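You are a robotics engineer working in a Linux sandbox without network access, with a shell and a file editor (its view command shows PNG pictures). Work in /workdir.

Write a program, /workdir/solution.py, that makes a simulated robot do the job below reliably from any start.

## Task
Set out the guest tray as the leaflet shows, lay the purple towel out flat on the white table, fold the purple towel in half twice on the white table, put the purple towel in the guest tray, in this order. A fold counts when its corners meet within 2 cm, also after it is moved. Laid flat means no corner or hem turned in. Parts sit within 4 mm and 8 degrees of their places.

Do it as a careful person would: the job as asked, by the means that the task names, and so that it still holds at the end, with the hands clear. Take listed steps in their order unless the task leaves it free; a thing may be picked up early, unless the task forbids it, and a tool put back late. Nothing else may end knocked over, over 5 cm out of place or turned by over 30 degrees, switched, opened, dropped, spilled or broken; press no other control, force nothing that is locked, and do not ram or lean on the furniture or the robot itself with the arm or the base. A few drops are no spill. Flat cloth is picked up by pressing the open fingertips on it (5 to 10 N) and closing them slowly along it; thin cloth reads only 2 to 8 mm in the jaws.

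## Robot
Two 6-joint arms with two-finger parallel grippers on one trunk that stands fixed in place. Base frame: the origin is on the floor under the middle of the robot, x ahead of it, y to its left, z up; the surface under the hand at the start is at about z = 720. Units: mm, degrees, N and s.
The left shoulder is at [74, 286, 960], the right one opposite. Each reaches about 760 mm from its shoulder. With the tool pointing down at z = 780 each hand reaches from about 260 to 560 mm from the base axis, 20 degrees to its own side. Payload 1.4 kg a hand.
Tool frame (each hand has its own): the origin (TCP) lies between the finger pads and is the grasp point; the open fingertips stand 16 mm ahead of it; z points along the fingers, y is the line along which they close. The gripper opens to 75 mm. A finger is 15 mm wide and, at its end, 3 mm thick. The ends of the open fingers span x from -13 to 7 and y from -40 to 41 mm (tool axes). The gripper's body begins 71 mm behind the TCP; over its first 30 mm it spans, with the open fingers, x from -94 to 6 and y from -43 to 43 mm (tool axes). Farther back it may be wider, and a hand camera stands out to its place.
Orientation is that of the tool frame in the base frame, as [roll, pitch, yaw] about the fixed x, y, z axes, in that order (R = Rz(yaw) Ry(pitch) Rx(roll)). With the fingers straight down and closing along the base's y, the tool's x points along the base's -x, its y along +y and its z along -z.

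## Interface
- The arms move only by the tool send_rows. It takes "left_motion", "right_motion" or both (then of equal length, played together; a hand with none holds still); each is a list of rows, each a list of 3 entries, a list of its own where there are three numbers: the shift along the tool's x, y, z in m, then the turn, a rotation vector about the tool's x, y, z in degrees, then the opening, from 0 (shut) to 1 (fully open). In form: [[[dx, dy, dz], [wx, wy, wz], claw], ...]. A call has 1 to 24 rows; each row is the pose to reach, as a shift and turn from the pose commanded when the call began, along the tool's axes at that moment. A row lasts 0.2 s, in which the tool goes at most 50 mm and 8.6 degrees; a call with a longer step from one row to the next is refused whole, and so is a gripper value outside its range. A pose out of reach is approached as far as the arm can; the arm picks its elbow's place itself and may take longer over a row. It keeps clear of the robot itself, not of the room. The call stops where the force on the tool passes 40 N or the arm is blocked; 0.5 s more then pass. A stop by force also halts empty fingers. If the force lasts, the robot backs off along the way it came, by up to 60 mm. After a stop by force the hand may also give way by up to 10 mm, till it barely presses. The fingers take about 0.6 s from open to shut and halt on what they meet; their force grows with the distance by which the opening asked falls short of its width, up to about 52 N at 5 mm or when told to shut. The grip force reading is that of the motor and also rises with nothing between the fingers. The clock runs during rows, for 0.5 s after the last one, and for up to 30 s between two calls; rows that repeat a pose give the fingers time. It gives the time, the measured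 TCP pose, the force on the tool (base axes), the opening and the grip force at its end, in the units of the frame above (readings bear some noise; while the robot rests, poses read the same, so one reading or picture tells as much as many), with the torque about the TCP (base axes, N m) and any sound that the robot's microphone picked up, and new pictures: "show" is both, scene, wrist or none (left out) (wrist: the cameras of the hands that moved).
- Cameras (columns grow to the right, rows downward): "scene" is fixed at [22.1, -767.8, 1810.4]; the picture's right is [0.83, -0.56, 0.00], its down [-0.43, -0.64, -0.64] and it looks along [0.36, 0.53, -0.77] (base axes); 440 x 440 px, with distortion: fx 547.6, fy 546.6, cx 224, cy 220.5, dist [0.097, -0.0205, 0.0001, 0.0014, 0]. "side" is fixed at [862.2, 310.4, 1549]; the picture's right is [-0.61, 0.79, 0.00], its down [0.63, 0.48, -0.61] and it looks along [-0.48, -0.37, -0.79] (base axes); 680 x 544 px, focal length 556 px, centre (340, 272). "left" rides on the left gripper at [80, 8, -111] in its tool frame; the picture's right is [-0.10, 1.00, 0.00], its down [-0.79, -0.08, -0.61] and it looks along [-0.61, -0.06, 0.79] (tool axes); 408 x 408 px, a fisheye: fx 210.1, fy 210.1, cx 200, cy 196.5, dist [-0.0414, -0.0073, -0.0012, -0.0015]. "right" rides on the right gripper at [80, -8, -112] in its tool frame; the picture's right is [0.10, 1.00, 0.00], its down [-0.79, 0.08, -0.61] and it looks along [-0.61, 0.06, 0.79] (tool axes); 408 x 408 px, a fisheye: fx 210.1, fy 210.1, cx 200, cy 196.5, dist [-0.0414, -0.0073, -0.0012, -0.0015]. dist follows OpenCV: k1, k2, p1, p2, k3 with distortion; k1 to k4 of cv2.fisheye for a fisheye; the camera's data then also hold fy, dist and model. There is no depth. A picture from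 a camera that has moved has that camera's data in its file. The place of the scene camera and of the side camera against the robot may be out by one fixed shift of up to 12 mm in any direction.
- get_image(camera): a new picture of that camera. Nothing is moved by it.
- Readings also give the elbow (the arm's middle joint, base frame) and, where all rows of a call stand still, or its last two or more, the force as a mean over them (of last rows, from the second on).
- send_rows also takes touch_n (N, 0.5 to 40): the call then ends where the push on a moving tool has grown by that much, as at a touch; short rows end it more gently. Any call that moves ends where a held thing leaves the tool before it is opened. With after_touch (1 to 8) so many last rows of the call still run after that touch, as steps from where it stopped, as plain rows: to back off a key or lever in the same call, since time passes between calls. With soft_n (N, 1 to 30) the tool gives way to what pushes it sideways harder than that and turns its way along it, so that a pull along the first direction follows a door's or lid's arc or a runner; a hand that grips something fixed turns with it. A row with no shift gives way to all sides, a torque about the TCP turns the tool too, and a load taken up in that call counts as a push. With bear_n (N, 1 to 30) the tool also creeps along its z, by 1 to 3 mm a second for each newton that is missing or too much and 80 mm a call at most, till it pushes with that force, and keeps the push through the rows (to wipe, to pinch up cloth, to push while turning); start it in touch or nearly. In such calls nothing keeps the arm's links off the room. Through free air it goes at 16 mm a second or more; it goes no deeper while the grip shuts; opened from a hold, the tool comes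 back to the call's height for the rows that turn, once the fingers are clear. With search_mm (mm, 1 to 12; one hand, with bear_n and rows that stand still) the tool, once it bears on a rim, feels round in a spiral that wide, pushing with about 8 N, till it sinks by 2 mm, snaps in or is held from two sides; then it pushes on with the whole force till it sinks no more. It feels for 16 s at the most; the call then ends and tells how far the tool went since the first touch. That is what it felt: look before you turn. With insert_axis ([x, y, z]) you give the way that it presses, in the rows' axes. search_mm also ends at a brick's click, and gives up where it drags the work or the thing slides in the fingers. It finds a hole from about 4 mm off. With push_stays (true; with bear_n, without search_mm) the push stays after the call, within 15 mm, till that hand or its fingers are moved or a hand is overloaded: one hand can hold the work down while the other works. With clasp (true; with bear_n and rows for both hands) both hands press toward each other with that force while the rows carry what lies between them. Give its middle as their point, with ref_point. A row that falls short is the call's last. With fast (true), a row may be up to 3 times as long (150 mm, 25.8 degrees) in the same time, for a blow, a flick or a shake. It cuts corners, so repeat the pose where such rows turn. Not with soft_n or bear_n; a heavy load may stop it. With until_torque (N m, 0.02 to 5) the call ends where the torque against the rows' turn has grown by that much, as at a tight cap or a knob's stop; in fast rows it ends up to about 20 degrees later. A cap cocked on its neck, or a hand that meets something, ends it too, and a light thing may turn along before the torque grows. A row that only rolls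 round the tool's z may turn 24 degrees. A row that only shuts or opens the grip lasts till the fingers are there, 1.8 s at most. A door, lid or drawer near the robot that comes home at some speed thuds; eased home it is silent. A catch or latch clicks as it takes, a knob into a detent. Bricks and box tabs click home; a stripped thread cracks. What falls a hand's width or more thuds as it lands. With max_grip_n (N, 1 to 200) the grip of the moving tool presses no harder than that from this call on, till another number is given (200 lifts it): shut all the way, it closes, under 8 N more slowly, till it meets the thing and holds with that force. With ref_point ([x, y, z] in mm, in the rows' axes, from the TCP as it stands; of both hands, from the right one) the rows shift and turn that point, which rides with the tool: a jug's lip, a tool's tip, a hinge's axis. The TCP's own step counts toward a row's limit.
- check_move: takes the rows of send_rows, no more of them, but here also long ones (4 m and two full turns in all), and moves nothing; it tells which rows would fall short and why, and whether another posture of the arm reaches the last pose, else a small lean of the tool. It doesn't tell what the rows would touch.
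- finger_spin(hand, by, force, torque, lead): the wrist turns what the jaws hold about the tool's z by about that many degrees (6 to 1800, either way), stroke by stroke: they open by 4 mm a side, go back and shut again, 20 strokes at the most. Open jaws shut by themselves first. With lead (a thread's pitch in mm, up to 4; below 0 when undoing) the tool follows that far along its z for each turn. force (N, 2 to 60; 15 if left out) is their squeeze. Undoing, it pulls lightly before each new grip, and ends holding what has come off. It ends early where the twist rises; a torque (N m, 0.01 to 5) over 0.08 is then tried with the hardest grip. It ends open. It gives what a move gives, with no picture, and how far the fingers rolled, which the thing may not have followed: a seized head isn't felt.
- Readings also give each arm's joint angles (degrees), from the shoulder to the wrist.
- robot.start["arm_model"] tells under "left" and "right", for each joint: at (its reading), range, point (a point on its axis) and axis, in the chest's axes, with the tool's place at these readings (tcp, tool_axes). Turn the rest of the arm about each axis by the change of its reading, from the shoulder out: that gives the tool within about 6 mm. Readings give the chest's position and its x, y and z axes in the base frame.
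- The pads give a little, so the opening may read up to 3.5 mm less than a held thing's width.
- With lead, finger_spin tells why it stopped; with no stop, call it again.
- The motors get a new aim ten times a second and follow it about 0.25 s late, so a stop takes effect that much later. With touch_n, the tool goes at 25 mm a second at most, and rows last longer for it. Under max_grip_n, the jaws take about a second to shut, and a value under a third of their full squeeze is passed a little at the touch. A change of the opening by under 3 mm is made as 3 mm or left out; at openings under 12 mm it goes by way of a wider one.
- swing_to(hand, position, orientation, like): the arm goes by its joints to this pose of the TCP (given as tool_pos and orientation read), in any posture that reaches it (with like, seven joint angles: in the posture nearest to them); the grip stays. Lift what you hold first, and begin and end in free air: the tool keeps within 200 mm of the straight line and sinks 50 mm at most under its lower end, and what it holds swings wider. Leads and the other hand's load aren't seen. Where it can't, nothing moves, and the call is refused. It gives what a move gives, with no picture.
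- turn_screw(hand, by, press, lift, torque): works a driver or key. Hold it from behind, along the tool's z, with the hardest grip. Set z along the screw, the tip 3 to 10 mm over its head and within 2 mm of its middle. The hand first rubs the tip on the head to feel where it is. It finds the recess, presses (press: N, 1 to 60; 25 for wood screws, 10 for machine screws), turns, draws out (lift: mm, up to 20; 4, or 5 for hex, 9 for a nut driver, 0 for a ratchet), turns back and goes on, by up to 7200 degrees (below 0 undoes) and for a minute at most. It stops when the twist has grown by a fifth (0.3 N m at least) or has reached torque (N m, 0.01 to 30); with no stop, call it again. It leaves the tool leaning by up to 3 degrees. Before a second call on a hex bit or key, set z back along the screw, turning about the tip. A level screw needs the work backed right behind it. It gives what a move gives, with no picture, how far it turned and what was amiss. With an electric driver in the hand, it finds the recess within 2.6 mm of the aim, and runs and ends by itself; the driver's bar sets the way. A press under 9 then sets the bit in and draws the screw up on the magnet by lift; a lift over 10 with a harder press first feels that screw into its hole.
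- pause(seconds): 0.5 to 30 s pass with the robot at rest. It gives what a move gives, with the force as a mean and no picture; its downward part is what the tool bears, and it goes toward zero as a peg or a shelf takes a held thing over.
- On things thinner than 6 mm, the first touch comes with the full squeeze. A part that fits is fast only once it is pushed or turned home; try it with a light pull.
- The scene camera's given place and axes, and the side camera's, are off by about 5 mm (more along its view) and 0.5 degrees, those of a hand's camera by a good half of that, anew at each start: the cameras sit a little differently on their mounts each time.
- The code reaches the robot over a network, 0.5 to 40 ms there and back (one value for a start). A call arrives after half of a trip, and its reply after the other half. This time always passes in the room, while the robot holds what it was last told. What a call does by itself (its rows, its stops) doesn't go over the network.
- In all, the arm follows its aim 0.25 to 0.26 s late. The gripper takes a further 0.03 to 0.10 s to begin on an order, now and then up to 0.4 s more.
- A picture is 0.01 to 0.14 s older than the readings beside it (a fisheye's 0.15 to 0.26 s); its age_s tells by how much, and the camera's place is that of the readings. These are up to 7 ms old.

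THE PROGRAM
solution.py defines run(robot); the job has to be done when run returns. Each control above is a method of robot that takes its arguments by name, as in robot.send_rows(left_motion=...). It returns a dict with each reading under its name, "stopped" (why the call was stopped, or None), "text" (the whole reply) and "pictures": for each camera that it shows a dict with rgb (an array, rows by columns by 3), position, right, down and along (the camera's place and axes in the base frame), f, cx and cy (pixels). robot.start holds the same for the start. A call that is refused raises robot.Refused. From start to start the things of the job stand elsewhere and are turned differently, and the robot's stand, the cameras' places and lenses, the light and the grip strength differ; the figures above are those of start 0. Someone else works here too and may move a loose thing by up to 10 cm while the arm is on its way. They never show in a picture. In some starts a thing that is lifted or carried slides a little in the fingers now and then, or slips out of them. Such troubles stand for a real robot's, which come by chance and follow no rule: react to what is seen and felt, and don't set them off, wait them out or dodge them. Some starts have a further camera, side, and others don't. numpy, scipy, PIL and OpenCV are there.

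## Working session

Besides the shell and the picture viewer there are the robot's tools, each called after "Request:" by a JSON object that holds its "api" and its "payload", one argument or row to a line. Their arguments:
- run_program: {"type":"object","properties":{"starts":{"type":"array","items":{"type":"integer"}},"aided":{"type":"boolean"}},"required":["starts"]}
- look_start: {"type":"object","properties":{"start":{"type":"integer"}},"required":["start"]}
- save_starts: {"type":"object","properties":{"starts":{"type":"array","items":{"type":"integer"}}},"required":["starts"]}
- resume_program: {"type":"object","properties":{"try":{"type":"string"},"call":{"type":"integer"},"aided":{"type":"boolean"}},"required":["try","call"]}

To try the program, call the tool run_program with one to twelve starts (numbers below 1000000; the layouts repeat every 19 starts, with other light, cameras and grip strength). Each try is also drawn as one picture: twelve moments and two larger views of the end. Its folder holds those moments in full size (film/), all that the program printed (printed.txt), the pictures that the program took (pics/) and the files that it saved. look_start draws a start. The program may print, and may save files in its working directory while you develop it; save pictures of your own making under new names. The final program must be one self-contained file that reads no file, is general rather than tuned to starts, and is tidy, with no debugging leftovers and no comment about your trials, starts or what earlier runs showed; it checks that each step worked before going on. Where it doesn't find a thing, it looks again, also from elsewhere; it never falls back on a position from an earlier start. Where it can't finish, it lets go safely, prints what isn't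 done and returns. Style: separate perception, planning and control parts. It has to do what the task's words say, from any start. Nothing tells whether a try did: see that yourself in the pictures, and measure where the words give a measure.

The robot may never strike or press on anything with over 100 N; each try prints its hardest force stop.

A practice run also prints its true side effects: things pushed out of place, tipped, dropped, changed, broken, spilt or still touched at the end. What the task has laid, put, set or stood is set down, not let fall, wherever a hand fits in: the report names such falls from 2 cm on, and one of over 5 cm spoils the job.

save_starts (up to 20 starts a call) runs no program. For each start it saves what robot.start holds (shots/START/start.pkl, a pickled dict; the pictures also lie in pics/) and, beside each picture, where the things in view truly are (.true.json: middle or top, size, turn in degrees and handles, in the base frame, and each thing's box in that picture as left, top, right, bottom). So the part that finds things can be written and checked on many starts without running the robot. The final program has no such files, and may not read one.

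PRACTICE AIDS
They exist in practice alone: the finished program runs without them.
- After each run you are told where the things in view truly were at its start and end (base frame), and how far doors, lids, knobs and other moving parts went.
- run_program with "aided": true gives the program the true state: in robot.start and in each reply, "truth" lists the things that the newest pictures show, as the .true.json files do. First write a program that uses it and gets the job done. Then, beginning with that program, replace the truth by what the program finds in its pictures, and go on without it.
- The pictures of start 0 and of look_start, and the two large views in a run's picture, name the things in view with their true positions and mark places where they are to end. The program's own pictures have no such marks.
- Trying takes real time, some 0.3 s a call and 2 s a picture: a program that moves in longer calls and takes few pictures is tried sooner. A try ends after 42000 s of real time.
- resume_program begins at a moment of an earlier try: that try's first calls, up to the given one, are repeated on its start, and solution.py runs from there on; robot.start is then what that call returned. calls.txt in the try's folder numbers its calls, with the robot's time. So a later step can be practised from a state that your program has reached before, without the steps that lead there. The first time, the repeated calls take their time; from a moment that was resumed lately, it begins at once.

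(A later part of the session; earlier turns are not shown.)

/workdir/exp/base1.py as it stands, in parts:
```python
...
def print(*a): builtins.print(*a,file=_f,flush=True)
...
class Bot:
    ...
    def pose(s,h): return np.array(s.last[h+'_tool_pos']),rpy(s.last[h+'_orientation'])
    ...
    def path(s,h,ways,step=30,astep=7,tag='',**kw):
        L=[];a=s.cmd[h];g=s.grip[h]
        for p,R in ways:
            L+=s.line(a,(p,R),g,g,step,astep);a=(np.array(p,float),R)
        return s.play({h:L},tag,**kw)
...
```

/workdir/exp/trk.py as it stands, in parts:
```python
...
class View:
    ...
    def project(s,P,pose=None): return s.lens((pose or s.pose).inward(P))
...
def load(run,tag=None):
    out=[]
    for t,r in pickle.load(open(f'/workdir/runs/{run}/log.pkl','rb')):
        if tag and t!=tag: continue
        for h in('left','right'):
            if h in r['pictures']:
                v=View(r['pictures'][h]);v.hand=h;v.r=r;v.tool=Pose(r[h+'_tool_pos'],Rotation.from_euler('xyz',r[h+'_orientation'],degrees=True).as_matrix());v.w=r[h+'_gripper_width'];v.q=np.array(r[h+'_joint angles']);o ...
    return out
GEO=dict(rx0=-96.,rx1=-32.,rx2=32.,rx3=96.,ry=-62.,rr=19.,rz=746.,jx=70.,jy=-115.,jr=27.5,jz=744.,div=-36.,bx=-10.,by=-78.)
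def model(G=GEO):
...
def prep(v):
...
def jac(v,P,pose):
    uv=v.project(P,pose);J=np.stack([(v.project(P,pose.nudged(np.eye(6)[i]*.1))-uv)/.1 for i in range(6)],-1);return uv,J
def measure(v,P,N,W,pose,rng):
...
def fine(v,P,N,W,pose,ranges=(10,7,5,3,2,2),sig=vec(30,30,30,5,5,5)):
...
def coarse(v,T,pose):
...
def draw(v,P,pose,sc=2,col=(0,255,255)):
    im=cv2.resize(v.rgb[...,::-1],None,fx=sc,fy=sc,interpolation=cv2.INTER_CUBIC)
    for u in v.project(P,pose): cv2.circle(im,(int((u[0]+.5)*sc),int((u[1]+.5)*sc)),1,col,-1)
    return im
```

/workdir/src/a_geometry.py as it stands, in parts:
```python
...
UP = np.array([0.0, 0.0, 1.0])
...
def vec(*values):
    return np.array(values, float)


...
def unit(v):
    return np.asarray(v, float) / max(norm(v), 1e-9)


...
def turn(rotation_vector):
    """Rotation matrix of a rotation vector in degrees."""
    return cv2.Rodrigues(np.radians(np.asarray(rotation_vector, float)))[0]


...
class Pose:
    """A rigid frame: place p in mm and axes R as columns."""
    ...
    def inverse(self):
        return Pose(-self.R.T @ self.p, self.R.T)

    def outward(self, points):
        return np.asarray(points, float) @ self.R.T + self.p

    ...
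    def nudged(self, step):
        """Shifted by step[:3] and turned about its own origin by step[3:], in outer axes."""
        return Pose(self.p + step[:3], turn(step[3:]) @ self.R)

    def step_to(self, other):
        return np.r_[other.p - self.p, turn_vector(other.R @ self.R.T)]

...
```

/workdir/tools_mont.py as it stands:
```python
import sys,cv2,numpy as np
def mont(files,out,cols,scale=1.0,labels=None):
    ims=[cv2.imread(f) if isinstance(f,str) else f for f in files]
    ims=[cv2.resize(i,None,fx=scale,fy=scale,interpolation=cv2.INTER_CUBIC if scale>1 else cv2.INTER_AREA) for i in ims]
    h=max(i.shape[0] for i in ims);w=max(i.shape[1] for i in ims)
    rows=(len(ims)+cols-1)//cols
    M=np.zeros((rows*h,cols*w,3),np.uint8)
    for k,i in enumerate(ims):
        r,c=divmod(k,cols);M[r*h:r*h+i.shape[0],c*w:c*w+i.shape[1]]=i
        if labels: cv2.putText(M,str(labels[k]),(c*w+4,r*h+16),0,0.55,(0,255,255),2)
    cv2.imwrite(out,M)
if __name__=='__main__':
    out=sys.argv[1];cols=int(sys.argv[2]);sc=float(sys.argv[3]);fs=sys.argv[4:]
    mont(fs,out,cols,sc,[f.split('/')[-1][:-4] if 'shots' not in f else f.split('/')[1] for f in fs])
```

View /workdir/tmp/a.png

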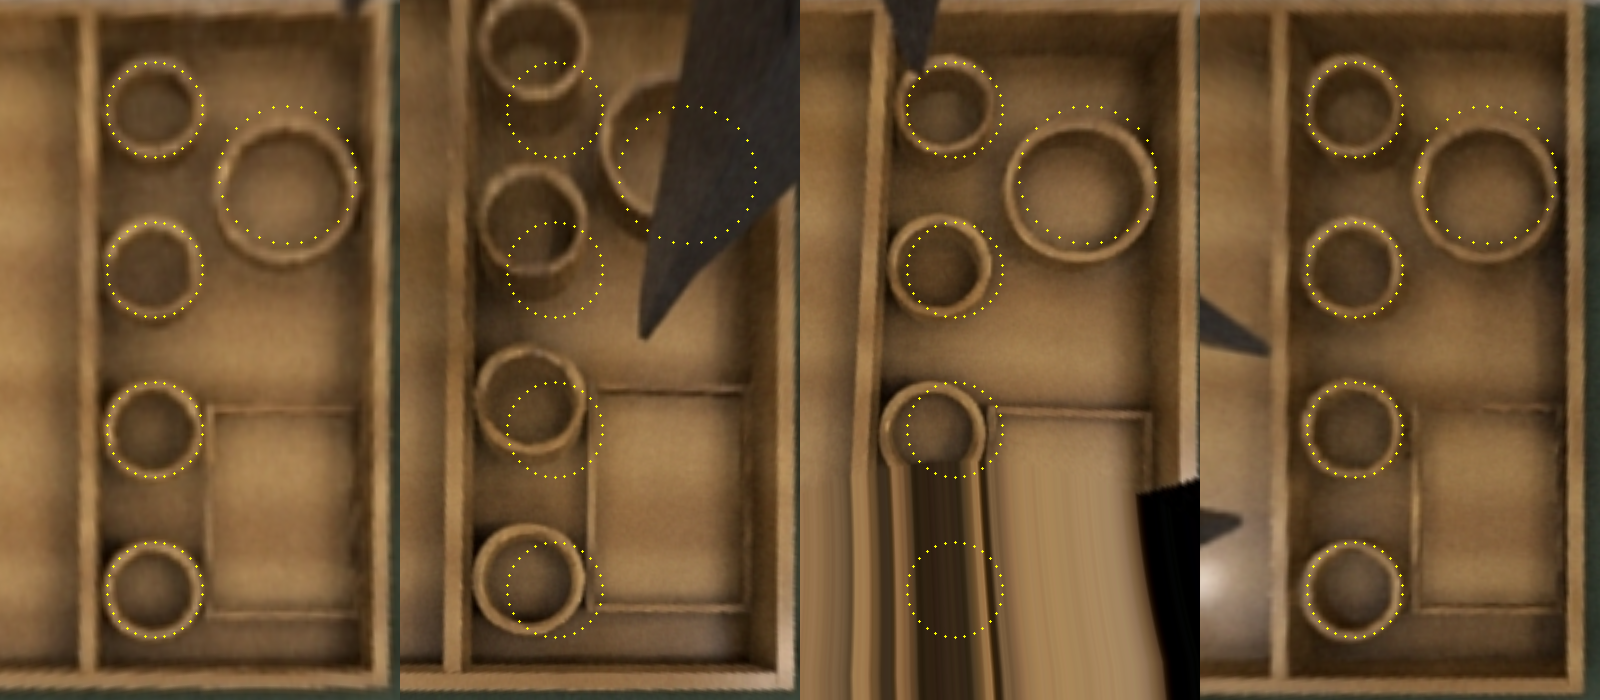

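```bash
cd /workdir; cat > t5.py <<'E'
import sys;sys.path.insert(0,'exp')
from trk import *
G=dict(GEO,jx=64.,ry=-61.5)
ALL=[]
for run in('005_start0','005_start2','005_start5','005_start7'):
    V=load(run,'cal');T=np.array(V[0].r['truth']['bamboo guest tray']['centre'][:2]);P,N,W,K=model(G);P=P+[*T,0]
    for h in('right','left'):
        prev=None
        for v in [v for v in V if v.hand==h]:
            prep(v);v.T=T;v.run=run
            inits=[v.read]+([v.read@prev,v.read.nudged(prevb)] if prev else [coarse(v,T,v.read)])
            v.pose,v.fit=max((fine(v,P,N,W,c,(14,10,7,5,3,2,2)) for c in inits),key=lambda a:a[1]['n'])
            q=v.fit
            if q['n']>0.55*q['vis'] and q['n']>100: prev=v.read.inverse()@v.pose;prevb=v.read.step_to(v.pose);ALL.append(v)
            else: print('bad',run,h,v.tool.p,q['n'],q['vis'])
keys=list(G)
for it in range(3):
    H=np.zeros((len(keys),)*2);g=np.zeros(len(keys));P,N,W,K=model(G)
    dP=[]
    for k in keys:
        G2=dict(G);G2[k]+=.1;dP.append((list(model(G2))[0]-P)/.1)
    for v in ALL:
        PP=P+[*v.T,0];v.pose,q=fine(v,PP,N,W,v.pose,(3,2));n,d,ok,_=measure(v,PP,N,W,v.pose,2);uv,J=jac(v,PP,v.pose)
        A=np.einsum('ni,nij->nj',n,J)[ok];B=np.stack([np.sum(n*(v.project(PP+D*.1)-uv)/.1,1) for D in dP],1)[ok];r=d[ok];w=np.where(W[ok]>0,1,.3)/(1+(r/.8)**2)
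        Hi=np.linalg.inv(A.T@(A*w[:,None])+1e-4*np.eye(6));Bp=B-A@Hi@(A.T@(B*w[:,None]));rp=r-A@Hi@(A.T@(w*r))
        H+=Bp.T@(Bp*w[:,None]);g+=Bp.T@(w*rp)
    x=np.linalg.solve(H+1e-3*np.eye(len(keys)),g)
    for k,a in zip(keys,x): G[k]+=a
    print({k:round(a,2) for k,a in G.items()})
out=[]
for v in ALL:
    P,N,W,K=model(G);v.pose,q=fine(v,P+[*v.T,0],N,W,v.pose,(3,2));m=v.tool.inverse()@v.read;true=v.pose@m.inverse()
    C=np.linalg.inv(q['H'])*.09
    out.append(dict(run=v.run,hand=v.hand,q=v.q,tool=(v.tool.p,v.tool.R),cam=(v.pose.p,v.pose.R),mount=(m.p,m.R),H=q['H'],w=v.w))
    if v.run=='005_start0' or (v.run=='005_start5' and v.hand=='right'): print(v.hand[0],v.tool.p.round(0),v.q.round(0)[[0,1,3,4,5,6]],v.tool.step_to(true).round(1),q['n'],q['vis'],round(q['rms'],2))
pickle.dump(out,open('tmp/calib.pkl','wb'))
E
time python3 t5.py
```

```text
bad 005_start0 right [ 342.3 -174.2  801.2] 232 422
bad 005_start0 right [ 382.2 -170.7  791.9] 196 393
bad 005_start0 right [ 434.9 -169.5  794. ] 177 331
bad 005_start0 right [ 481.2 -168.6  803.4] 163 304
bad 005_start0 right [444.5  54.  822.9] 0 0
bad 005_start0 left [404.  -12.5 807.5] 211 444
bad 005_start0 left [277.8 115.1 776.8] 176 331
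bad 005_start0 left [282.4 217.5 798.2] 72 109
bad 005_start0 left [300.7 217.4 818.4] 14 14
bad 005_start0 left [397.7 189.3 831.4] 42 44
bad 005_start0 left [450.8 188.5 834.6] 54 64
bad 005_start0 left [402.  140.  826.5] 76 110
bad 005_start0 left [299.8 140.1 828.1] 65 105
bad 005_start0 left [301.6 288.4 848.3] 156 303
bad 005_start0 left [479.2 285.6 853.8] 49 89
bad 005_start0 left [498.9 186.1 896.6] 85 135
bad 005_start2 right [ 297.1 -222.3  802.9] 212 426
bad 005_start2 right [ 333.7 -219.6  791.2] 194 387
bad 005_start2 right [ 383.3 -219.5  792.7] 183 338
bad 005_start2 right [ 375.6 -233.3  847.9] 223 411
bad 005_start2 right [397.8   6.1 825. ] 56 95
bad 005_start2 right [298.3 -20.1 797.9] 93 156
bad 005_start2 left [402.6 -64.  808.8] 191 351
bad 005_start2 left [333.4  12.6 793.9] 198 362
bad 005_start2 left [278.8 168.1 798.3] 63 77
bad 005_start2 left [301.7 166.1 819.2] 0 8
bad 005_start2 left [398.  136.6 831.4] 14 17
bad 005_start2 left [449.6 136.6 832.2] 42 45
bad 005_start2 left [398.9  89.9 825.2] 55 103
bad 005_start2 left [299.9  88.7 827.9] 48 88
bad 005_start2 left [479.6 237.  852.7] 28 57
bad 005_start2 left [494.2 140.7 888.7] 48 69
bad 005_start5 right [ 295.8 -270.   802.4] 222 421
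bad 005_start5 right [ 330.6 -269.4  790.3] 203 382
bad 005_start5 right [ 432.1 -270.3  800.2] 166 307
bad 005_start5 right [397.3 -43.3 824.9] 0 0
bad 005_start5 right [298.4 -71.2 799.6] 87 146
bad 005_start5 left [ 405.3 -112.4  807.2] 198 365
bad 005_start5 left [280.1 118.1 798. ] 59 76
bad 005_start5 left [302.1 115.8 818.8] 0 7
bad 005_start5 left [399.3  84.6 833.5] 19 31
bad 005_start5 left [451.4  86.7 833.8] 32 47
bad 005_start5 left [398.9  40.6 825.2] 64 143
bad 005_start5 left [299.9  40.3 825.9] 50 175
bad 005_start5 left [298.2 186.6 847.9] 119 219
bad 005_start5 left [477.  185.7 854.4] 31 63
bad 005_start5 left [494.5  91.5 888.5] 47 70
bad 005_start7 right [ 293.2 -125.7  801.5] 210 431
bad 005_start7 right [ 334.1 -120.6  791.5] 190 397
bad 005_start7 right [ 384.3 -120.9  791.9] 171 325
bad 005_start7 right [ 432.  -120.1  800.7] 167 307
bad 005_start7 right [396.8  -3.3 802.5] 161 311
bad 005_start7 right [395.   35.6 814.5] 102 190
bad 005_start7 right [395.2 102.9 821.6] 54 94
bad 005_start7 right [297.9  77.7 801.4] 88 145
bad 005_start7 left [401.2  37.  806.6] 183 368
bad 005_start7 left [332.9 114.2 794.5] 142 334
bad 005_start7 left [278.7 167.7 778.4] 130 253
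bad 005_start7 left [281.7 267.3 798.2] 60 83
bad 005_start7 left [300.5 268.  818.2] 0 0
bad 005_start7 left [398.9 238.2 832.1] 26 28
bad 005_start7 left [450.  239.3 832.3] 34 43
bad 005_start7 left [449.7 189.  832.6] 163 313
bad 005_start7 left [399.3 189.6 825.9] 65 88
bad 005_start7 left [301.3 188.4 828.3] 64 100
bad 005_start7 left [478.1 341.5 852.8] 24 45
bad 005_start7 left [498.9 238.7 894.6] 44 67
{'rx0': np.float64(-95.92), 'rx1': np.float64(-32.01), 'rx2': np.float64(32.0), 'rx3': np.float64(96.01), 'ry': np.float64(-61.4), 'rr': np.float64(18.01), 'rz': np.float64(747.53), 'jx': np.float64(63.82), 'jy': np.float64(-114.12), 'jr': np.float64(26.79), 'jz': np.float64(745.93), 'div': np.float64(-36.12), 'bx': np.float64(-10.23), 'by': np.float64(-77.08)}
{'rx0': np.float64(-95.87), 'rx1': np.float64(-32.05), 'rx2': np.float64(31.9), 'rx3': np.float64(95.89), 'ry': np.float64(-61.43), 'rr': np.float64(17.89), 'rz': np.float64(747.85), 'jx': np.float64(63.72), 'jy': np.float64(-114.07), 'jr': np.float64(26.74), 'jz': np.float64(746.22), 'div': np.float64(-36.14), 'bx': np.float64(-10.37), 'by': np.float64(-76.74)}
{'rx0': np.float64(-95.86), 'rx1': np.float64(-32.06), 'rx2': np.float64(31.87), 'rx3': np.float64(95.85), 'ry': np.float64(-61.45), 'rr': np.float64(17.87), 'rz': np.float64(747.93), 'jx': np.float64(63.69), 'jy': np.float64(-114.07), 'jr': np.float64(26.73), 'jz': np.float64(746.27), 'div': np.float64(-36.16), 'bx': np.float64(-10.46), 'by': np.float64(-76.58)}
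r [ 403. -172.  949.] [19. 26. 79. 70. 91. 18.] [ 0.1 -0.5  3.3  0.6 -2.7 -0.6] 383 475 0.24
r [ 462. -112.  951.] [25. 36. 63. 68. 96. 24.] [-2.1 -0.9  4.2  0.7 -2.5 -0.5] 263 339 0.21
r [ 464. -242.  897.] [ 8. 33. 80. 58. 92.  8.] [ 0.7 -1.9  3.3  0.3 -2.7 -0.5] 272 344 0.2
r [ 334. -261.  870.] [  7.  16. 112.  52.  90.   7.] [ 1.2 -0.9  1.9  0.2 -2.7 -0.5] 324 422 0.27
r [ 485. -173.  854.] [ 19.  53.  56.  70.  90. -21.] [ 1.7 -0.4  1.3  0.7 -2.4 -0.8] 300 363 0.21
r [ 425. -183.  847.] [ 23.  35.  89.  56.  90. -56.] [ 0.6  2.5  2.1  0.9 -2.2 -0.8] 337 432 0.28
r [ 365. -182.  847.] [ 27.  25. 106.  50.  90. -53.] [ 1.5  4.2  2.   0.9 -2.4 -0.7] 324 401 0.26
r [ 364. -181.  851.] [ 21.  27. 101.  52.  90.   1.] [ 1.4  0.4  2.3  0.7 -2.6 -0. ] 334 421 0.27
r [ 363. -181.  848.] [ 15.  24. 107.  50.  90.  54.] [-0.8 -1.5  2.2  0.2 -2.6 -0.3] 294 407 0.37
r [ 424. -182.  851.] [ 11.  28. 100.  52.  90.  96.] [-2.2 -1.3  3.7 -0.2 -2.2 -0.4] 317 377 0.27
r [ 466. -114.  853.] [19. 46. 69. 65. 90. 70.] [-0.8 -3.2  2.  -0.  -2.2 -1.1] 304 401 0.26
r [442. -54. 804.] [30. 59. 57. 64. 90. 31.] [ 1.3 -2.   0.3  0.6 -2.3 -0.9] 234 311 0.22
r [444. -13. 815.] [37. 41. 88. 27. 93.  7.] [ 0.1 -0.5  3.8  0.8 -1.8 -0.7] 123 183 0.2
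r [344.  29. 795.] [49. 41. 91. 33. 92.  9.] [ 1.   0.5  1.9  1.2 -1.9 -0.1] 95 161 0.24
r [344. -75. 892.] [35. 31. 85. 65. 91. 34.] [-0.1  2.3  0.2  0.5 -2.5 -0.4] 371 470 0.25
r [ 401. -170.  943.] [19. 27. 79. 70. 92. 20.] [-0.2  1.   2.8  0.5 -2.5 -0.5] 383 470 0.25
r [ 462. -312.  880.] [-1. 42. 70. 68. 90. -1.] [ 0.3 -2.2  2.2 -0.  -2.9 -0.6] 285 354 0.23
r [ 356. -310.  877.] [ -2.  20. 106.  55.  90.  -2.] [ 1.  -1.7  1.8  0.1 -2.7 -0.5] 333 424 0.3
r [ 403. -171.  950.] [19. 26. 79. 70. 91. 18.] [-0.  -0.4  3.4  0.6 -2.7 -0.6] 386 475 0.22
l [328. 191. 952.] [ 20.   9. 101.  66.  91.  20.] [ 2.2 -0.5 -0.2 -1.1 -1.9 -0.3] 298 396 0.26
l [397.  93. 952.] [31. 24. 81. 61. 93. 12.] [ 0.8 -3.1  0.6 -1.  -1.6 -0.1] 386 502 0.29
l [402.  38. 858.] [37. 34. 87. 44. 94. 17.] [ 1.8 -2.7 -0.7 -1.1 -1.4 -0.3] 341 448 0.27
l [336.  63. 796.] [40. 38. 96. 44. 91. 10.] [ 1.2 -4.3 -3.1 -1.2 -1.3 -0.5] 204 311 0.4
l [450. 140. 833.] [ 24.  48.  69.  62.  90. -15.] [ 2.8 -1.5 -3.3 -1.4 -1.9  0.2] 270 384 0.31
l [333. 189. 948.] [ 20.  10. 101.  65.  92.  20.] [ 3.2 -0.3 -1.  -1.  -1.8 -0.2] 333 447 0.31
r [ 350. -273.  950.] [  5.  10. 100.  66.  90.   4.] [-2.6 -0.   7.6  4.3 -3.9 -0.1] 376 482 0.23
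r [ 410. -214.  952.] [14. 16. 92. 58. 93. 13.] [-5.9  0.   9.5  4.8 -3.1  0.6] 270 343 0.18
r [ 415. -342.  905.] [-6. 20. 97. 52. 89. -6.] [-2.3 -3.   8.2  3.4 -4.6  0.3] 273 341 0.19
r [ 292. -359.  868.] [-12.   8. 122.  50.  90. -12.] [ 1.1 -2.5  4.8  3.3 -5.  -0.4] 340 456 0.27
r [ 384. -271.  790.] [  4.  33. 107.  39.  90.   5.] [-0.8  0.6  5.8  4.3 -3.7 -0.2] 247 330 0.28
r [ 435. -272.  851.] [  8.  35.  88.  56.  90. -32.] [-0.8 -1.8  4.7  4.4 -3.4 -0.7] 301 366 0.21
r [ 375. -281.  847.] [ 11.  20. 112.  48.  90. -68.] [ 1.9  1.   5.1  4.5 -3.1 -0.8] 329 427 0.24
r [ 316. -282.  848.] [ 13.   8. 127.  45.  90. -67.] [ 0.8  2.3  5.   4.7 -2.9 -0.7] 324 420 0.21
r [ 314. -281.  850.] [  7.  13. 121.  46.  90. -14.] [-0.6  1.2  5.   4.4 -3.6 -0.1] 323 430 0.23
r [ 315. -281.  849.] [ -2.  12. 123.  46.  90.  38.] [-0.8  1.2  8.2  3.8 -4.5 -0.2] 310 423 0.33
r [ 373. -282.  851.] [ -5.  17. 115.  48.  90.  80.] [ 0.4  1.5 10.7  3.3 -4.5 -0.3] 314 373 0.23
r [ 414. -213.  852.] [ 8. 30. 96. 54. 90. 59.] [-1.6  1.5  9.6  4.3 -3.6 -0.7] 306 389 0.23
r [ 394. -155.  803.] [21. 39. 94. 47. 90. 22.] [-3.5  2.3  6.8  4.9 -2.4 -0.6] 229 311 0.22
r [ 395. -115.  816.] [ 29.  23. 118.  16.  90.  -0.] [-5.4  1.1 11.6  4.8 -1.6  1. ] 119 176 0.19
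r [ 292. -175.  896.] [ 25.  11. 112.  58.  90.  24.] [-5.   6.5  6.9  5.1 -2.2 -0.1] 351 469 0.22
r [ 353. -270.  951.] [  5.  10. 100.  65.  91.   5.] [-2.6  1.4  7.7  4.2 -3.8  0.1] 379 475 0.23
r [ 413. -410.  884.] [-16.  33.  83.  63.  90. -15.] [-1.4 -4.9  4.2  2.9 -5.  -0.5] 287 363 0.25
r [ 305. -411.  879.] [-21.  13. 114.  54.  90. -21.] [ 1.1 -5.7  3.3  2.5 -5.3 -0.5] 349 454 0.23
r [ 354. -270.  949.] [  5.  10. 100.  65.  90.   5.] [-2.4  0.   7.9  4.3 -3.8 -0.1] 373 477 0.24
numpy/_core/fromnumeric.py:3860: RuntimeWarning: Mean of empty slice.
  return _methods._mean(a, axis=axis, dtype=dtype,
numpy/_core/_methods.py:144: RuntimeWarning: invalid value encountered in scalar divide
  ret = ret.dtype.type(ret / rcount)

real	0m30.369s
user	0m29.962s
sys	0m0.726s
```

```bash
cd /workdir; cat > t6.py <<'E'
import sys;sys.path.insert(0,'exp')
from trk import *
from tools_mont import mont
G=dict(rx0=-96.,rx1=-32.,rx2=32.,rx3=96.,ry=-61.5,rr=17.9,rz=748.,jx=63.8,jy=-114.1,jr=26.7,jz=746.2,div=-36.1,bx=-10.,by=-78.)
V=load('005_start0','cal');T=vec(405,-112);P,N,W,K=model(G);P=P+[*T,0];ims=[]
for i in(0,4,6,12):
    v=V[i];prep(v);v.pose,q=fine(v,P,N,W,v.read.nudged(vec(-5,0,0,.5,-2.6,-.5)))
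    n,d,ok,vis=measure(v,P,N,W,v.pose,3)
    print(i,' '.join(f'{k}:{np.median(d[ok&(K==k)]):.2f}({(ok&(K==k)).sum()}/{(vis&(K==k)).sum()})' for k in range(14) if (ok&(K==k)).sum()))
    im=draw(v,P[ok&(abs(d)<.7)],v.pose,2.2,(0,255,0))
    for u in v.project(P[vis&~(ok&(abs(d)<.7))]): cv2.circle(im,(int((u[0]+.5)*2.2),int((u[1]+.5)*2.2)),1,(0,0,255),-1)
    ims.append(im[:560])
mont(ims,'tmp/a.png',2,1)
E
python3 t6.py
```

```text
0 0:0.00(48/48) 1:0.00(48/48) 2:0.00(42/42) 3:0.00(42/42) 4:0.00(42/42) 5:-0.25(30/30) 6:0.00(30/30) 7:0.00(30/30) 8:0.00(30/30) 9:0.00(30/30) 10:-0.25(17/25) 11:0.00(6/47)
4 0:0.00(48/48) 1:0.00(12/22) 2:0.00(20/28) 3:0.00(34/34) 4:0.00(40/42) 5:0.00(30/30) 6:0.00(30/30) 7:0.00(30/30) 8:0.00(26/29) 9:0.00(17/30) 10:-0.50(10/24) 12:-0.25(1/24) 13:-0.25(30/30)
6 1:0.00(25/28) 2:0.25(35/35) 3:0.00(28/28) 4:0.00(37/37) 5:0.50(15/15) 6:0.00(30/30) 7:0.00(30/30) 8:0.00(30/30) 9:-0.12(24/26) 10:-0.50(6/14) 11:-0.50(5/35)
12 0:0.25(36/36) 1:-0.25(37/37) 2:0.25(40/41) 3:-0.25(25/25) 4:0.00(31/32) 5:0.00(30/30) 6:0.00(30/30) 7:0.00(30/30) 8:0.25(11/14) 9:0.00(30/30) 10:-0.38(6/18) 11:-0.50(4/35) 13:-0.50(32/32)
```

View /workdir/tmp/a.png

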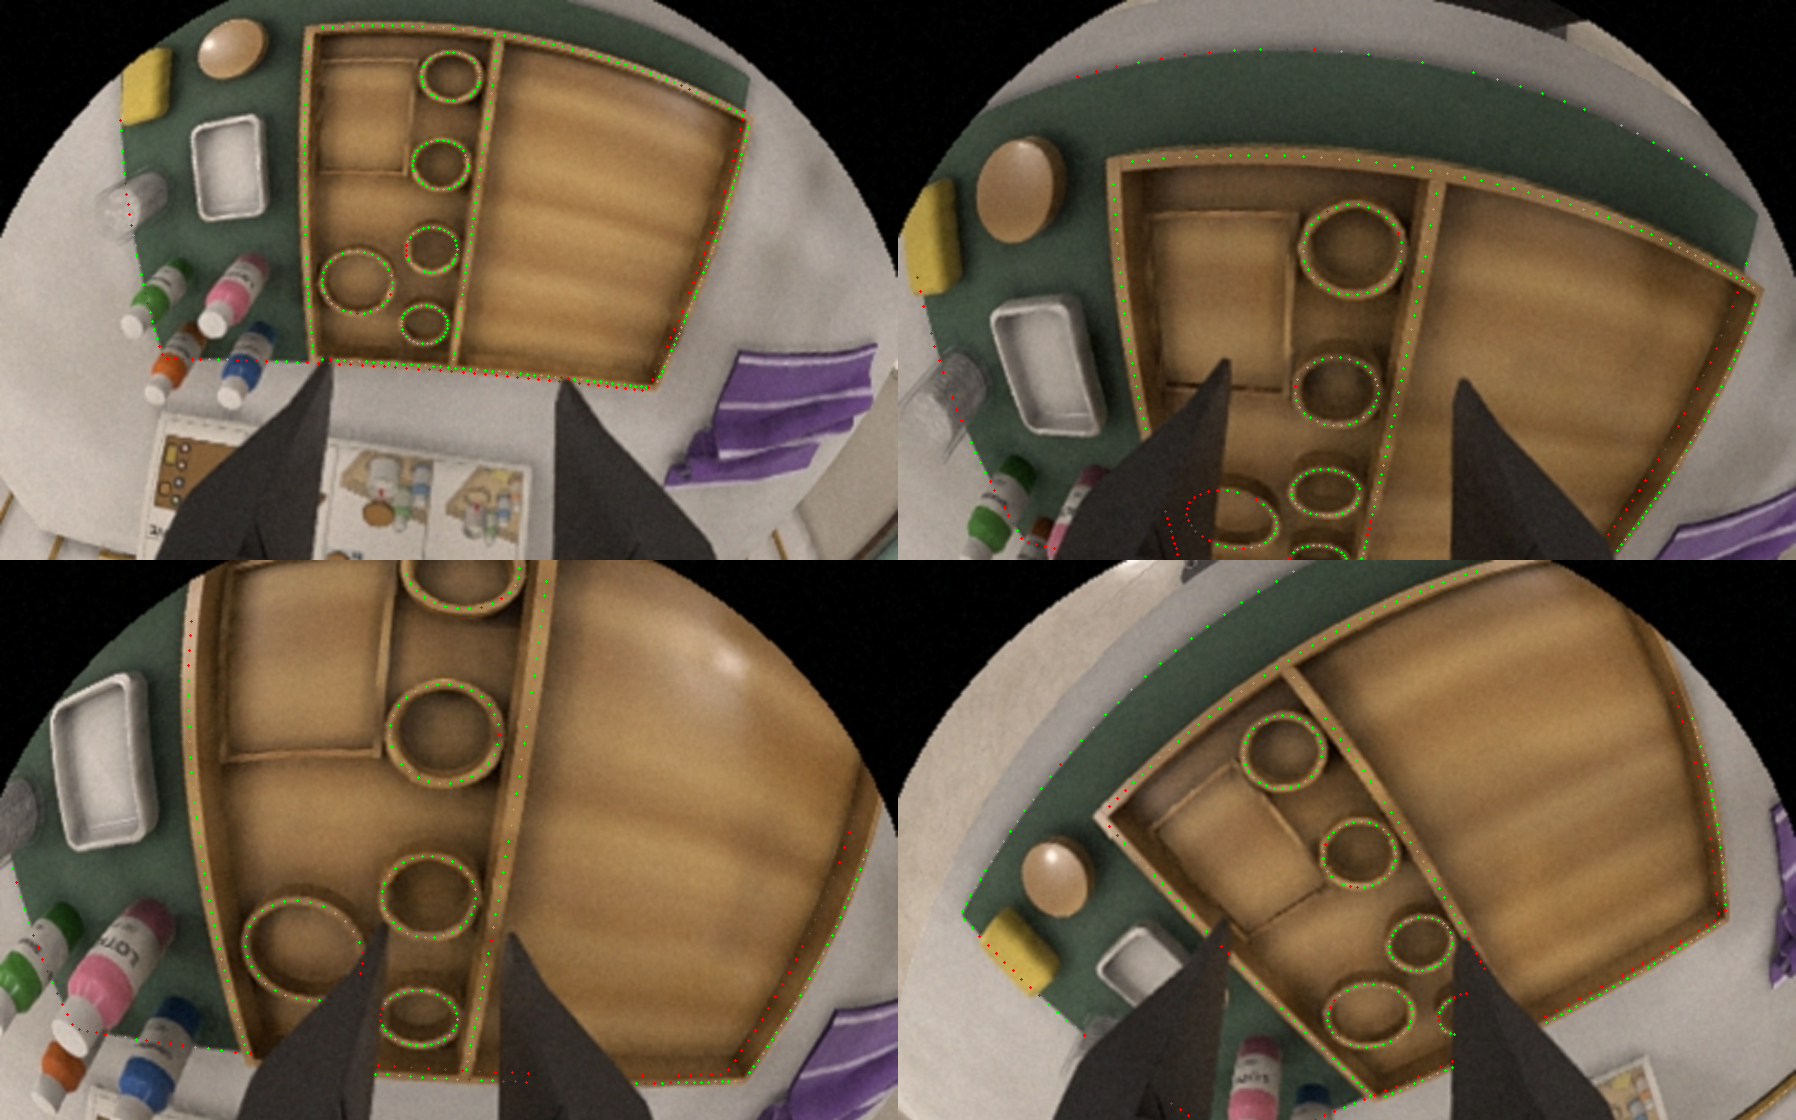

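```bash
cd /workdir
sed -i 's/^GEO=.*/GEO=dict(rx0=-96.,rx1=-32.,rx2=32.,rx3=96.,ry=-61.5,rr=17.9,rz=748.,jx=63.8,jy=-114.1,jr=26.7,jz=746.2,div=-36.1,bx=-10.2,by=-77.5)/' exp/trk.py
sed -i "s/^G=dict.*/G=dict(GEO)/; s/q\['n'\]>0.55\*q\['vis'\] and q\['n'\]>100/q['n']>0.5*q['vis'] and q['n']>50/; s/else: print('bad'.*//; s/^    if v.run==.*//; s/for it in range(3)/for it in range(1)/" t5.py; python3 t5.py 2>/dev/null
cat > t7.py <<'E'
import sys;sys.path.insert(0,'exp')
from trk import *
D=pickle.load(open('tmp/calib.pkl','rb'));AM=pickle.load(open('shots/0/start.pkl','rb'))['arm_model']
IDX=[0,1,3,4,5,6]
def fk(h,q):
    m=AM[h];T=Pose((0,0,960));ax=[]
    for i in IDX:
        a=unit(m['axis'][i]);c=np.array(m['point'][i]);ax.append((T.outward(c),T.R@a));R=turn(a*(q[i]-m['at'][i]));T=T@Pose(c-R@c,R)
    return T@Pose(m['tcp'],np.array(m['tool_axes']).T),ax
for run in sorted(set(d['run'] for d in D)):
  for h in('right','left'):
    E=[d for d in D if d['run']==run and d['hand']==h]
    e=np.array([Pose(*d['tool']).step_to(fk(h,d['q'])[0]) for d in E]);
    for mode in('joint','joint+tool','joint+tool+grav'):
        A=[];B=[];Wt=[]
        for d in E:
            tool=Pose(*d['tool']);cam=tool@Pose(*d['mount']);_,ax=fk(h,d['q']);cols=[]
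            for c,a in ax: cols.append(np.r_[np.cross(a,cam.p-c)*np.pi/180,a])
            for k in range(3): cols.append(np.r_[tool.R[:,k],0,0,0])
            for k in range(3): cols.append(np.r_[0,0,0,tool.R[:,k]])
            sig=[3]*6+[3]*3+[.3]*3
            if 'tool' in mode:
                for k in range(3): cols.append(np.r_[np.eye(3)[k],0,0,0])
                sig=[3]*6+[10]*3+[3]*3+[10]*3
            if 'grav' in mode:
                w=ax[4][0];el=ax[2][0]
                for j in(1,2,3):
                    c,a=ax[j];tq=np.dot(a,np.cross((w if j<3 else tool.p)-c,-UP))/300;cols.append(cols[j]*tq);sig.append(2)
            A.append(np.array(cols).T);B.append(cam.step_to(Pose(*d['cam'])));Wt.append(np.linalg.inv(np.linalg.inv(d['H'])*.3+np.diag([.5,.5,.5,.1,.1,.1])**2))
        H=sum(a.T@w@a for a,w in zip(A,Wt))+np.diag(1/np.array(sig)**2);x=np.linalg.solve(H,sum(a.T@w@b for a,w,b in zip(A,Wt,B)))
        R=np.array([b-a@x for a,b in zip(A,B)]);good=[np.sqrt(np.trace(np.linalg.inv(d['H'])[:3,:3]))<3 for d in E]
        lev=np.array([r[:3]+np.cross(np.radians(r[3:]),d['tool'][0]-d['cam'][0]) for r,d in zip(R,E)])
        print(run[4:],h[0],mode.ljust(15),sum(good),'tcp',lev[good].std(0).round(1),'rot',R[good,3:].std(0).round(2),x.round(1))
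  print('fk',np.abs(e).max(0))
E
python3 t7.py
```

```text
{'rx0': np.float64(-95.85), 'rx1': np.float64(-32.05), 'rx2': np.float64(31.85), 'rx3': np.float64(95.78), 'ry': np.float64(-61.46), 'rr': np.float64(17.87), 'rz': np.float64(748.05), 'jx': np.float64(63.68), 'jy': np.float64(-114.06), 'jr': np.float64(26.7), 'jz': np.float64(746.3), 'div': np.float64(-36.14), 'bx': np.float64(-10.4), 'by': np.float64(-77.11)}
start0 r joint           23 tcp [1.2 1.6 1.6] rot [0.28 0.16 0.23] [ 0.3 -1.4  2.2 -2.6  0.2  0.7  0.9 -2.6 -2.  -0.1 -0.7  0.1]
start0 r joint+tool      23 tcp [0.8 1.1 0.9] rot [0.25 0.14 0.23] [-0.4 -0.1  0.4 -2.2  0.2 -0.1 -0.2 -1.6 -8.3 -0.  -0.5  0.2 -8.4  1.9 -5.3]
start0 r joint+tool+grav 23 tcp [0.7 1.  0.7] rot [0.22 0.15 0.23] [-0.3 -2.7  2.2 -1.6  0.3 -0.1 -0.4 -1.5 -5.9 -0.  -0.5  0.3 -6.5  2.1 -7.4  1.2 -1.7  0.9]
start0 l joint           6 tcp [0.8 1.  1.5] rot [0.25 0.13 0.23] [ 0.1 -0.7  1.2 -2.1 -0.4 -0.2  0.7  1.   1.9 -0.  -0.6 -0. ]
start0 l joint+tool      6 tcp [0.6 0.4 1.1] rot [0.21 0.12 0.23] [-0.4  0.3 -0.2 -2.1 -0.4 -0.8 -0.9  0.2 -0.3 -0.  -0.1 -0.2 -8.5  0.3 -1.5]
start0 l joint+tool+grav 6 tcp [0.5 0.4 0.9] rot [0.19 0.1  0.23] [-0.5 -1.6  1.4 -1.4 -0.5 -0.5 -1.2  0.3  2.3 -0.1 -0.2  0.1 -6.9 -0.4 -3.1  0.8 -1.5  1.5]
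fk [0.47 0.31 0.59 0.1  0.11 0.1 ]
start2 r joint           23 tcp [1.2 1.8 0.8] rot [0.24 0.19 0.24] [-0.4  0.5 -0.1  0.3  0.1 -1.5  2.8  3.2 -6.2 -0.2 -0.6 -0.1]
start2 r joint+tool      23 tcp [0.8 0.9 0.9] rot [0.24 0.19 0.24] [ -0.4  -0.7   0.8   0.7   0.1  -0.3   2.8   0.1 -11.7  -0.4  -0.6  -1.2   4.8   2.   -8.6]
start2 r joint+tool+grav 23 tcp [0.7 0.8 0.7] rot [0.23 0.17 0.24] [-0.3 -2.7  1.8  1.2  0.2 -0.2  2.7 -0.  -7.7 -0.4 -0.6 -1.3  6.1  2.  -7.8  1.1 -1.1  1.1]
start2 l joint           4 tcp [1.4 0.9 1.1] rot [0.13 0.22 0.12] [-1.   2.4 -2.2  3.7  1.1 -2.5 -6.2 -2.  -4.  -0.6 -0.2  0.1]
start2 l joint+tool      4 tcp [1.  0.6 1.2] rot [0.09 0.16 0.12] [-0.   0.8 -0.9  4.3  1.5 -1.1 -0.4  1.5 -5.8 -0.2 -0.4  0.5 14.7 -2.4 -6.7]
start2 l joint+tool+grav 4 tcp [0.7 0.6 1. ] rot [0.12 0.07 0.12] [ 0.  -0.2  0.4  4.8  1.6 -0.8  0.7  0.4 -2.1 -0.1 -0.3  0.7 16.8 -2.  -6.1  0.3 -1.3  1.7]
fk [0.36 0.5  0.46 0.08 0.11 0.13]
start5 r joint           22 tcp [1.6 2.5 2.2] rot [0.14 0.18 0.19] [-1.2 -2.6  3.3 -4.4 -3.7 -1.   4.1 -2.9 -6.6 -0.4 -0.3  0.1]
start5 r joint+tool      22 tcp [0.6 0.8 0.6] rot [0.11 0.13 0.19] [ -0.9  -0.4  -0.   -3.5  -3.8  -0.7   2.3  -1.5  -8.4  -0.2  -0.2   0.2 -13.9  -4.8  -2.7]
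start5 r joint+tool+grav 22 tcp [0.5 0.7 0.4] rot [0.11 0.1  0.19] [ -0.8  -2.1   0.6  -3.1  -3.7  -0.7   2.2  -1.6  -4.6  -0.2  -0.1   0.2 -12.8  -4.9  -0.9   1.   -0.5   1. ]
start5 l joint           4 tcp [1.1 0.6 0.7] rot [0.08 0.26 0.23] [-1.   1.8 -1.2  3.   0.4  0.1 -2.  -0.4 -4.5  0.   0.3 -0. ]
start5 l joint+tool      4 tcp [1.  0.5 1. ] rot [0.09 0.23 0.23] [-0.5  1.2 -0.6  3.2  0.6  0.2  1.4 -0.6 -4.   0.3  0.3 -0.4  7.6 -0.4 -1.1]
start5 l joint+tool+grav 4 tcp [0.8 0.6 0.9] rot [0.06 0.13 0.23] [-0.3 -0.4  1.2  3.6  0.7  0.6  3.  -2.3  0.2  0.3  0.3 -0.2 11.3  0.4 -0.7  0.5 -1.4  1.7]
fk [0.41 0.47 0.47 0.07 0.12 0.1 ]
start7 r joint           23 tcp [1.7 1.2 1. ] rot [0.15 0.17 0.22] [-0.7 -0.2  1.4 -1.1 -1.   3.7 -1.  -1.1 -0.5 -0.2 -0.2  0. ]
start7 r joint+tool      23 tcp [1.  1.  0.7] rot [0.14 0.15 0.22] [-0.6  0.3 -0.2 -0.2 -1.1  2.3 -1.5  3.1 -3.6 -0.1 -0.1  1.5 -3.8 -3.9 -6.1]
start7 r joint+tool+grav 23 tcp [1.  0.9 0.6] rot [0.13 0.13 0.22] [-0.6 -1.1  0.8  0.2 -1.   2.2 -1.5  3.6 -0.3 -0.1 -0.1  1.7 -2.8 -3.7 -5.4  0.6 -1.1  1.1]
start7 l joint           2 tcp [0.3 0.1 0.5] rot [0.02 0.03 0.04] [-0.6  0.3 -0.1 -0.5 -0.3  1.6  0.3  4.5  1.5  0.3 -0.3 -0.1]
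start7 l joint+tool      2 tcp [0.4 0.1 0.3] rot [0.01 0.04 0.04] [-1.   0.4 -0.6 -0.2 -0.3  0.6 -0.3  2.4 -2.7  0.4 -0.2 -0.8 -2.8 -0.8 -5.8]
start7 l joint+tool+grav 2 tcp [0.4 0.3 0. ] rot [0.08 0.05 0.05] [-1.1 -1.2  0.7  0.5 -0.3  0.7 -0.4  2.5 -0.8  0.4 -0.2 -0.7 -1.9 -2.  -8.1  0.7 -1.4  1.4]
fk [0.31 0.56 0.41 0.13 0.15 0.1 ]
```

```bash
cd /workdir
cat > t8.py <<'E'
import sys,re;sys.path.insert(0,'exp')
from trk import *
exec(open('t7.py').read().split('for run in')[0].split("import *")[1])
for run in('005_start0','005_start5'):
  L=pickle.load(open(f'runs/{run}/log.pkl','rb'));prev=None
  for line in open(f'runs/{run}/out.txt'):
    if ' r # ' not in line: continue
    k=int(line.split('#')[1].split()[0]);a=re.findall(r'\[([^\]]*)\]',line);lag=np.array([float(x) for x in a[1].split()+a[2].split()])
    q=np.array(L[k][1]['right_joint angles']);T,ax=fk('right',q);J=np.array([np.r_[np.cross(x,T.p-c)*np.pi/180,x] for c,x in ax]).T
    if prev is not None and k<18: print(np.round((q-prev)[IDX]).astype(int),np.linalg.solve(J,lag).round(2),lag[:3])
    prev=q
  print()
E
python3 t8.py
```

```text
[ 24  19 -25   5   2  24] [-0.01 -0.71  1.27 -0.92 -0.44 -0.37] [-1.8  0.4 -1.1]
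[  6  11 -17  -2   5   6] [ 0.06 -0.32  0.28  0.41 -0.4  -0.36] [-3.2  0.   0.9]
[-17  -3  17 -10  -4 -15] [ 0.17  0.81 -0.49  0.55  0.42  0.81] [-0.8  0.5 -3.4]
[ -1 -18  33  -6  -1  -1] [ 0.33 -0.03  0.01  0.17  0.38  0.53] [-0.8  0.8  0.2]
[ 14  13  -1 -12   0  14] [-0.1  -0.43  0.44  0.35  0.08 -0.4 ] [-2.7 -2.2  1.2]
[ -2   8 -10   2   0  -1] [ 0.37 -0.95  1.07 -0.49  0.14  0.47] [-2.8  1.3  1.9]
[ -2  10 -18   8   0  -2] [ 0.32 -0.46 -0.21  0.47  0.06  0.52] [-0.1  2.5  4. ]
[-1  0 -4 -6  2 -1] [ 0.38 -0.51  0.11  0.82 -0.35  0.54] [-3.8  3.4  3.4]
[  2   7 -24  25  -2 -37] [-0.15 -0.77  0.52 -0.16  0.04  0.35] [-0.1 -1.1  3.7]
[  5 -18  33 -14   0 -35] [-0.12  0.84 -0.48  0.35  0.13  0.48] [-0.3 -1.2 -3.3]
[  4 -11  17  -6   0   3] [-0.01  1.04 -0.59  0.31 -0.05 -0.01] [ 0.2  0.2 -3.4]
[-6  2 -5  2  0 53] [ 0.32 -0.28  0.24 -0.15  0.07 -0.28] [-0.8  1.2  0.6]
[-6 -3  6 -2  0 54] [ 0.29  0.38 -0.01  0.07  0.09 -0.51] [-1.7  0.7 -2. ]
[-4  4 -7  2  0 41] [ 0.   -0.53  0.61 -0.47  0.07 -0.9 ] [-1.3 -0.4  0.8]
[  8  18 -31  13   0 -26] [-0.35 -0.56  0.31 -0.   -0.12  0.25] [ 0.7 -2.2  3. ]

[11  4 -5  0  0 11] [-0.32 -0.61  0.88  0.18 -0.58 -0.48] [-4.8 -0.7 -0.5]
[ 9  6 -8 -8  3  9] [-0.29 -0.65  0.46  0.69 -0.52 -0.28] [-4.7 -1.7  1.5]
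[-20   4   5  -5  -4 -19] [ 0.19 -0.72 -0.26  0.44  0.46  0.62] [0.2 0.3 5.4]
[ -6 -12  25  -3   0  -6] [ 0.5   0.79 -0.35 -0.1  -0.14  0.89] [ 1.9  2.8 -2. ]
[ 18   8   8 -16   0  18] [ 0.31 -0.4  -0.23  0.4  -0.18  0.11] [0.8 2.  2.4]
[-1  8 -8  0  0  0] [ 0.42 -0.68  1.01 -0.25 -0.21  0.52] [-4.4  2.6  0.3]
[ -1   9 -14   5   0  -1] [ 0.08 -0.6   0.86 -0.68 -0.27  0.38] [-1.3  1.4  0.3]
[ 0  0 -4 -5  1  0] [ 0.09 -0.16  0.22  0.4  -0.42  0.16] [-2.9  1.7  0.2]
[  3   2 -15  22   0 -36] [-0.24 -0.43  0.34 -0.25 -0.25  0.56] [-0.3 -0.5  1.2]
[  3 -15  25  -8   0 -37] [ 0.05  0.91 -0.53  0.23 -0.02  0.85] [-0.1  0.6 -2.7]
[  2 -12  15  -4   0   2] [-0.09  0.76 -0.29 -0.08 -0.09  0.  ] [ 0.7  0.  -2.2]
[-6  5 -6  1  0 53] [ 0.2  -0.22  0.31 -0.2  -0.09 -0.4 ] [-0.7  0.8 -0.2]
[-8 -1  2  0  0 52] [ 0.23  0.52 -0.35  0.13 -0.09 -0.47] [ 0.4  1.  -0.9]
[-3  5 -7  2  0 42] [ 0.02 -0.44  0.26  0.08 -0.01 -0.58] [-1.6  0.2  1.3]
[ 12  13 -19   6   0 -21] [-0.29 -0.74  0.62 -0.11 -0.17  0.51] [-1.1 -1.3  2.2]
```

```bash
cd /workdir; cat > t9.py <<'E'
import sys,re;sys.path.insert(0,'exp')
from trk import *
exec(open('t7.py').read().split('for run in')[0].split("import *")[1])
for run in('005_start0','005_start2','005_start5','005_start7'):
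 for h in('right','left'):
  L=pickle.load(open(f'runs/{run}/log.pkl','rb'));X=[];Y=[]
  for line in open(f'runs/{run}/out.txt'):
    if f' {h[0]} # ' not in line: continue
    k=int(line.split('#')[1].split()[0]);a=re.findall(r'\[([^\]]*)\]',line);lag=np.array([float(x) for x in a[1].split()+a[2].split()]);r=L[k][1]
    q=np.array(r[h+'_joint angles']);T,ax=fk(h,q);J=np.array([np.r_[np.cross(x,T.p-c)*np.pi/180,x] for c,x in ax]).T
    tau=np.array([np.dot(np.cross(x,T.p-c)/1000,r.get(h+'_mean force',r[h+'_force']))+x@r[h+'_wrist_torque'] for c,x in ax])
    X.append(tau);Y.append(np.linalg.solve(J,lag))
  X=np.array(X);Y=np.array(Y);s=''
  for j in range(6):
    k,c=np.polyfit(X[:,j],Y[:,j],1);s+=f' | {k:5.2f} {c:5.2f} {np.std(Y[:,j]-k*X[:,j]-c):.2f}/{Y[:,j].std():.2f}'
  print(run[4:],h[0],s)
L=pickle.load(open('runs/003_start0/log.pkl','rb'))
print([l for l in L[4][1]['text'].split('\n') if 'right' not in l]);print(L[3][1]['stopped'])
for s in (0,57,38):
  L=pickle.load(open(f'runs/004_start{s}/log.pkl','rb'));print(L[6][1]['stopped'],L[8][1]['stopped'],set(L[6][1])-set(L[1][1]))
L=pickle.load(open('runs/004_start38/log.pkl','rb'));print(L[17][1]['stopped'],{k:v for k,v in L[17][1].items() if k not in L[1][1]})
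E
python3 t9.py
```

```text
start0 r  | -0.29  0.09 0.20/0.21 | -1.46  0.18 0.64/0.72 |  0.78  0.08 0.46/0.64 | -0.21  0.05 0.50/0.51 | -1.10  0.04 0.26/0.27 |  4.50  0.13 0.43/0.49
start0 l  |  0.61 -0.02 0.36/0.38 | -1.60  0.03 0.58/0.72 |  0.75 -0.24 0.44/0.61 | -0.18  0.20 0.54/0.54 | -1.00  0.06 0.30/0.32 |  0.71  0.02 0.43/0.43
start2 r  |  0.70 -0.03 0.29/0.31 | -1.07 -0.07 0.65/0.68 |  1.06  0.08 0.35/0.56 | -0.37 -0.01 0.38/0.39 | -1.11 -0.08 0.24/0.26 |  3.51  0.13 0.54/0.56
start2 l  |  0.69  0.04 0.21/0.23 | -0.36  0.04 0.76/0.77 |  0.84 -0.01 0.27/0.61 | -0.55  0.03 0.43/0.51 |  0.48 -0.04 0.30/0.30 | -0.94  0.02 0.39/0.39
start5 r  |  0.34  0.01 0.28/0.29 | -0.41 -0.08 0.60/0.61 |  0.87  0.02 0.28/0.49 | -0.24  0.10 0.33/0.33 | -0.79 -0.08 0.25/0.26 |  4.87  0.22 0.43/0.48
start5 l  |  0.21 -0.08 0.34/0.34 | -1.33  0.05 0.75/0.79 |  1.09  0.09 0.43/0.67 | -0.15  0.03 0.43/0.44 |  0.03 -0.09 0.29/0.29 |  1.06 -0.06 0.34/0.34
start7 r  | -0.08 -0.09 0.32/0.32 | -0.79 -0.00 0.59/0.62 |  0.72  0.01 0.38/0.52 | -0.42  0.14 0.40/0.43 |  0.81  0.00 0.31/0.32 |  2.77  0.08 0.51/0.53
start7 l  |  0.79 -0.09 0.26/0.31 | -1.17 -0.05 0.73/0.76 |  0.89 -0.11 0.37/0.59 | -0.46  0.13 0.32/0.36 | -0.39  0.00 0.34/0.34 |  0.36  0.00 0.38/0.38
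['clock: 13.0', 'left_tool_pos: [496.9, 274.0, 737.5]', 'left_orientation: [-179.4, 11.7, -164.9]', 'left_force: [-2.6, 0.2, 8.4]', 'left_mean force: [-2.59, 0.26, 6.65]', 'left_wrist_torque: [-0.01, 0.03, 0.06]', 'left_gripper_width: 3.8', 'left_grasp_force: 51.8', 'left_joint angles: [2.8, 50.9, 0.0, 87.9, 29.8, 93.0, 17.6]', 'left_elbow: [284.9, 289.0, 1127.0]', "left joints allow a turn about the tool's z of: [140.0, -100.0]", 'chest position: [0.2, -0.1, 960.0]', 'chest axes: [[1.0, 0.0, 0.0002], [0.0, 1.0, 0.0001], [-0.0002, -0.0001, 1.0]]']
stopped in row 12 (left hand): the force on the tool changed by as much as was asked; the commanded pose now lies on the row's line, as far along as the tool got
stopped in row 8 (left hand): the held thing left the tool; the commanded pose is now the measured one None {'right_mean force', 'stopped in row 8 (left hand)', 'left_mean force'}
None stopped in row 4 (left hand): the held thing left the tool; the commanded pose is now the measured one {'right_mean force', 'left_mean force'}
None None {'right_mean force', 'left_mean force'}
None {'left hand out of reach, approached as far as the arm can': 'row 6 (row 6: joint 4 at its end (1 is at the shoulder); short by 16.0 mm and 0.0 degrees)'}
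```

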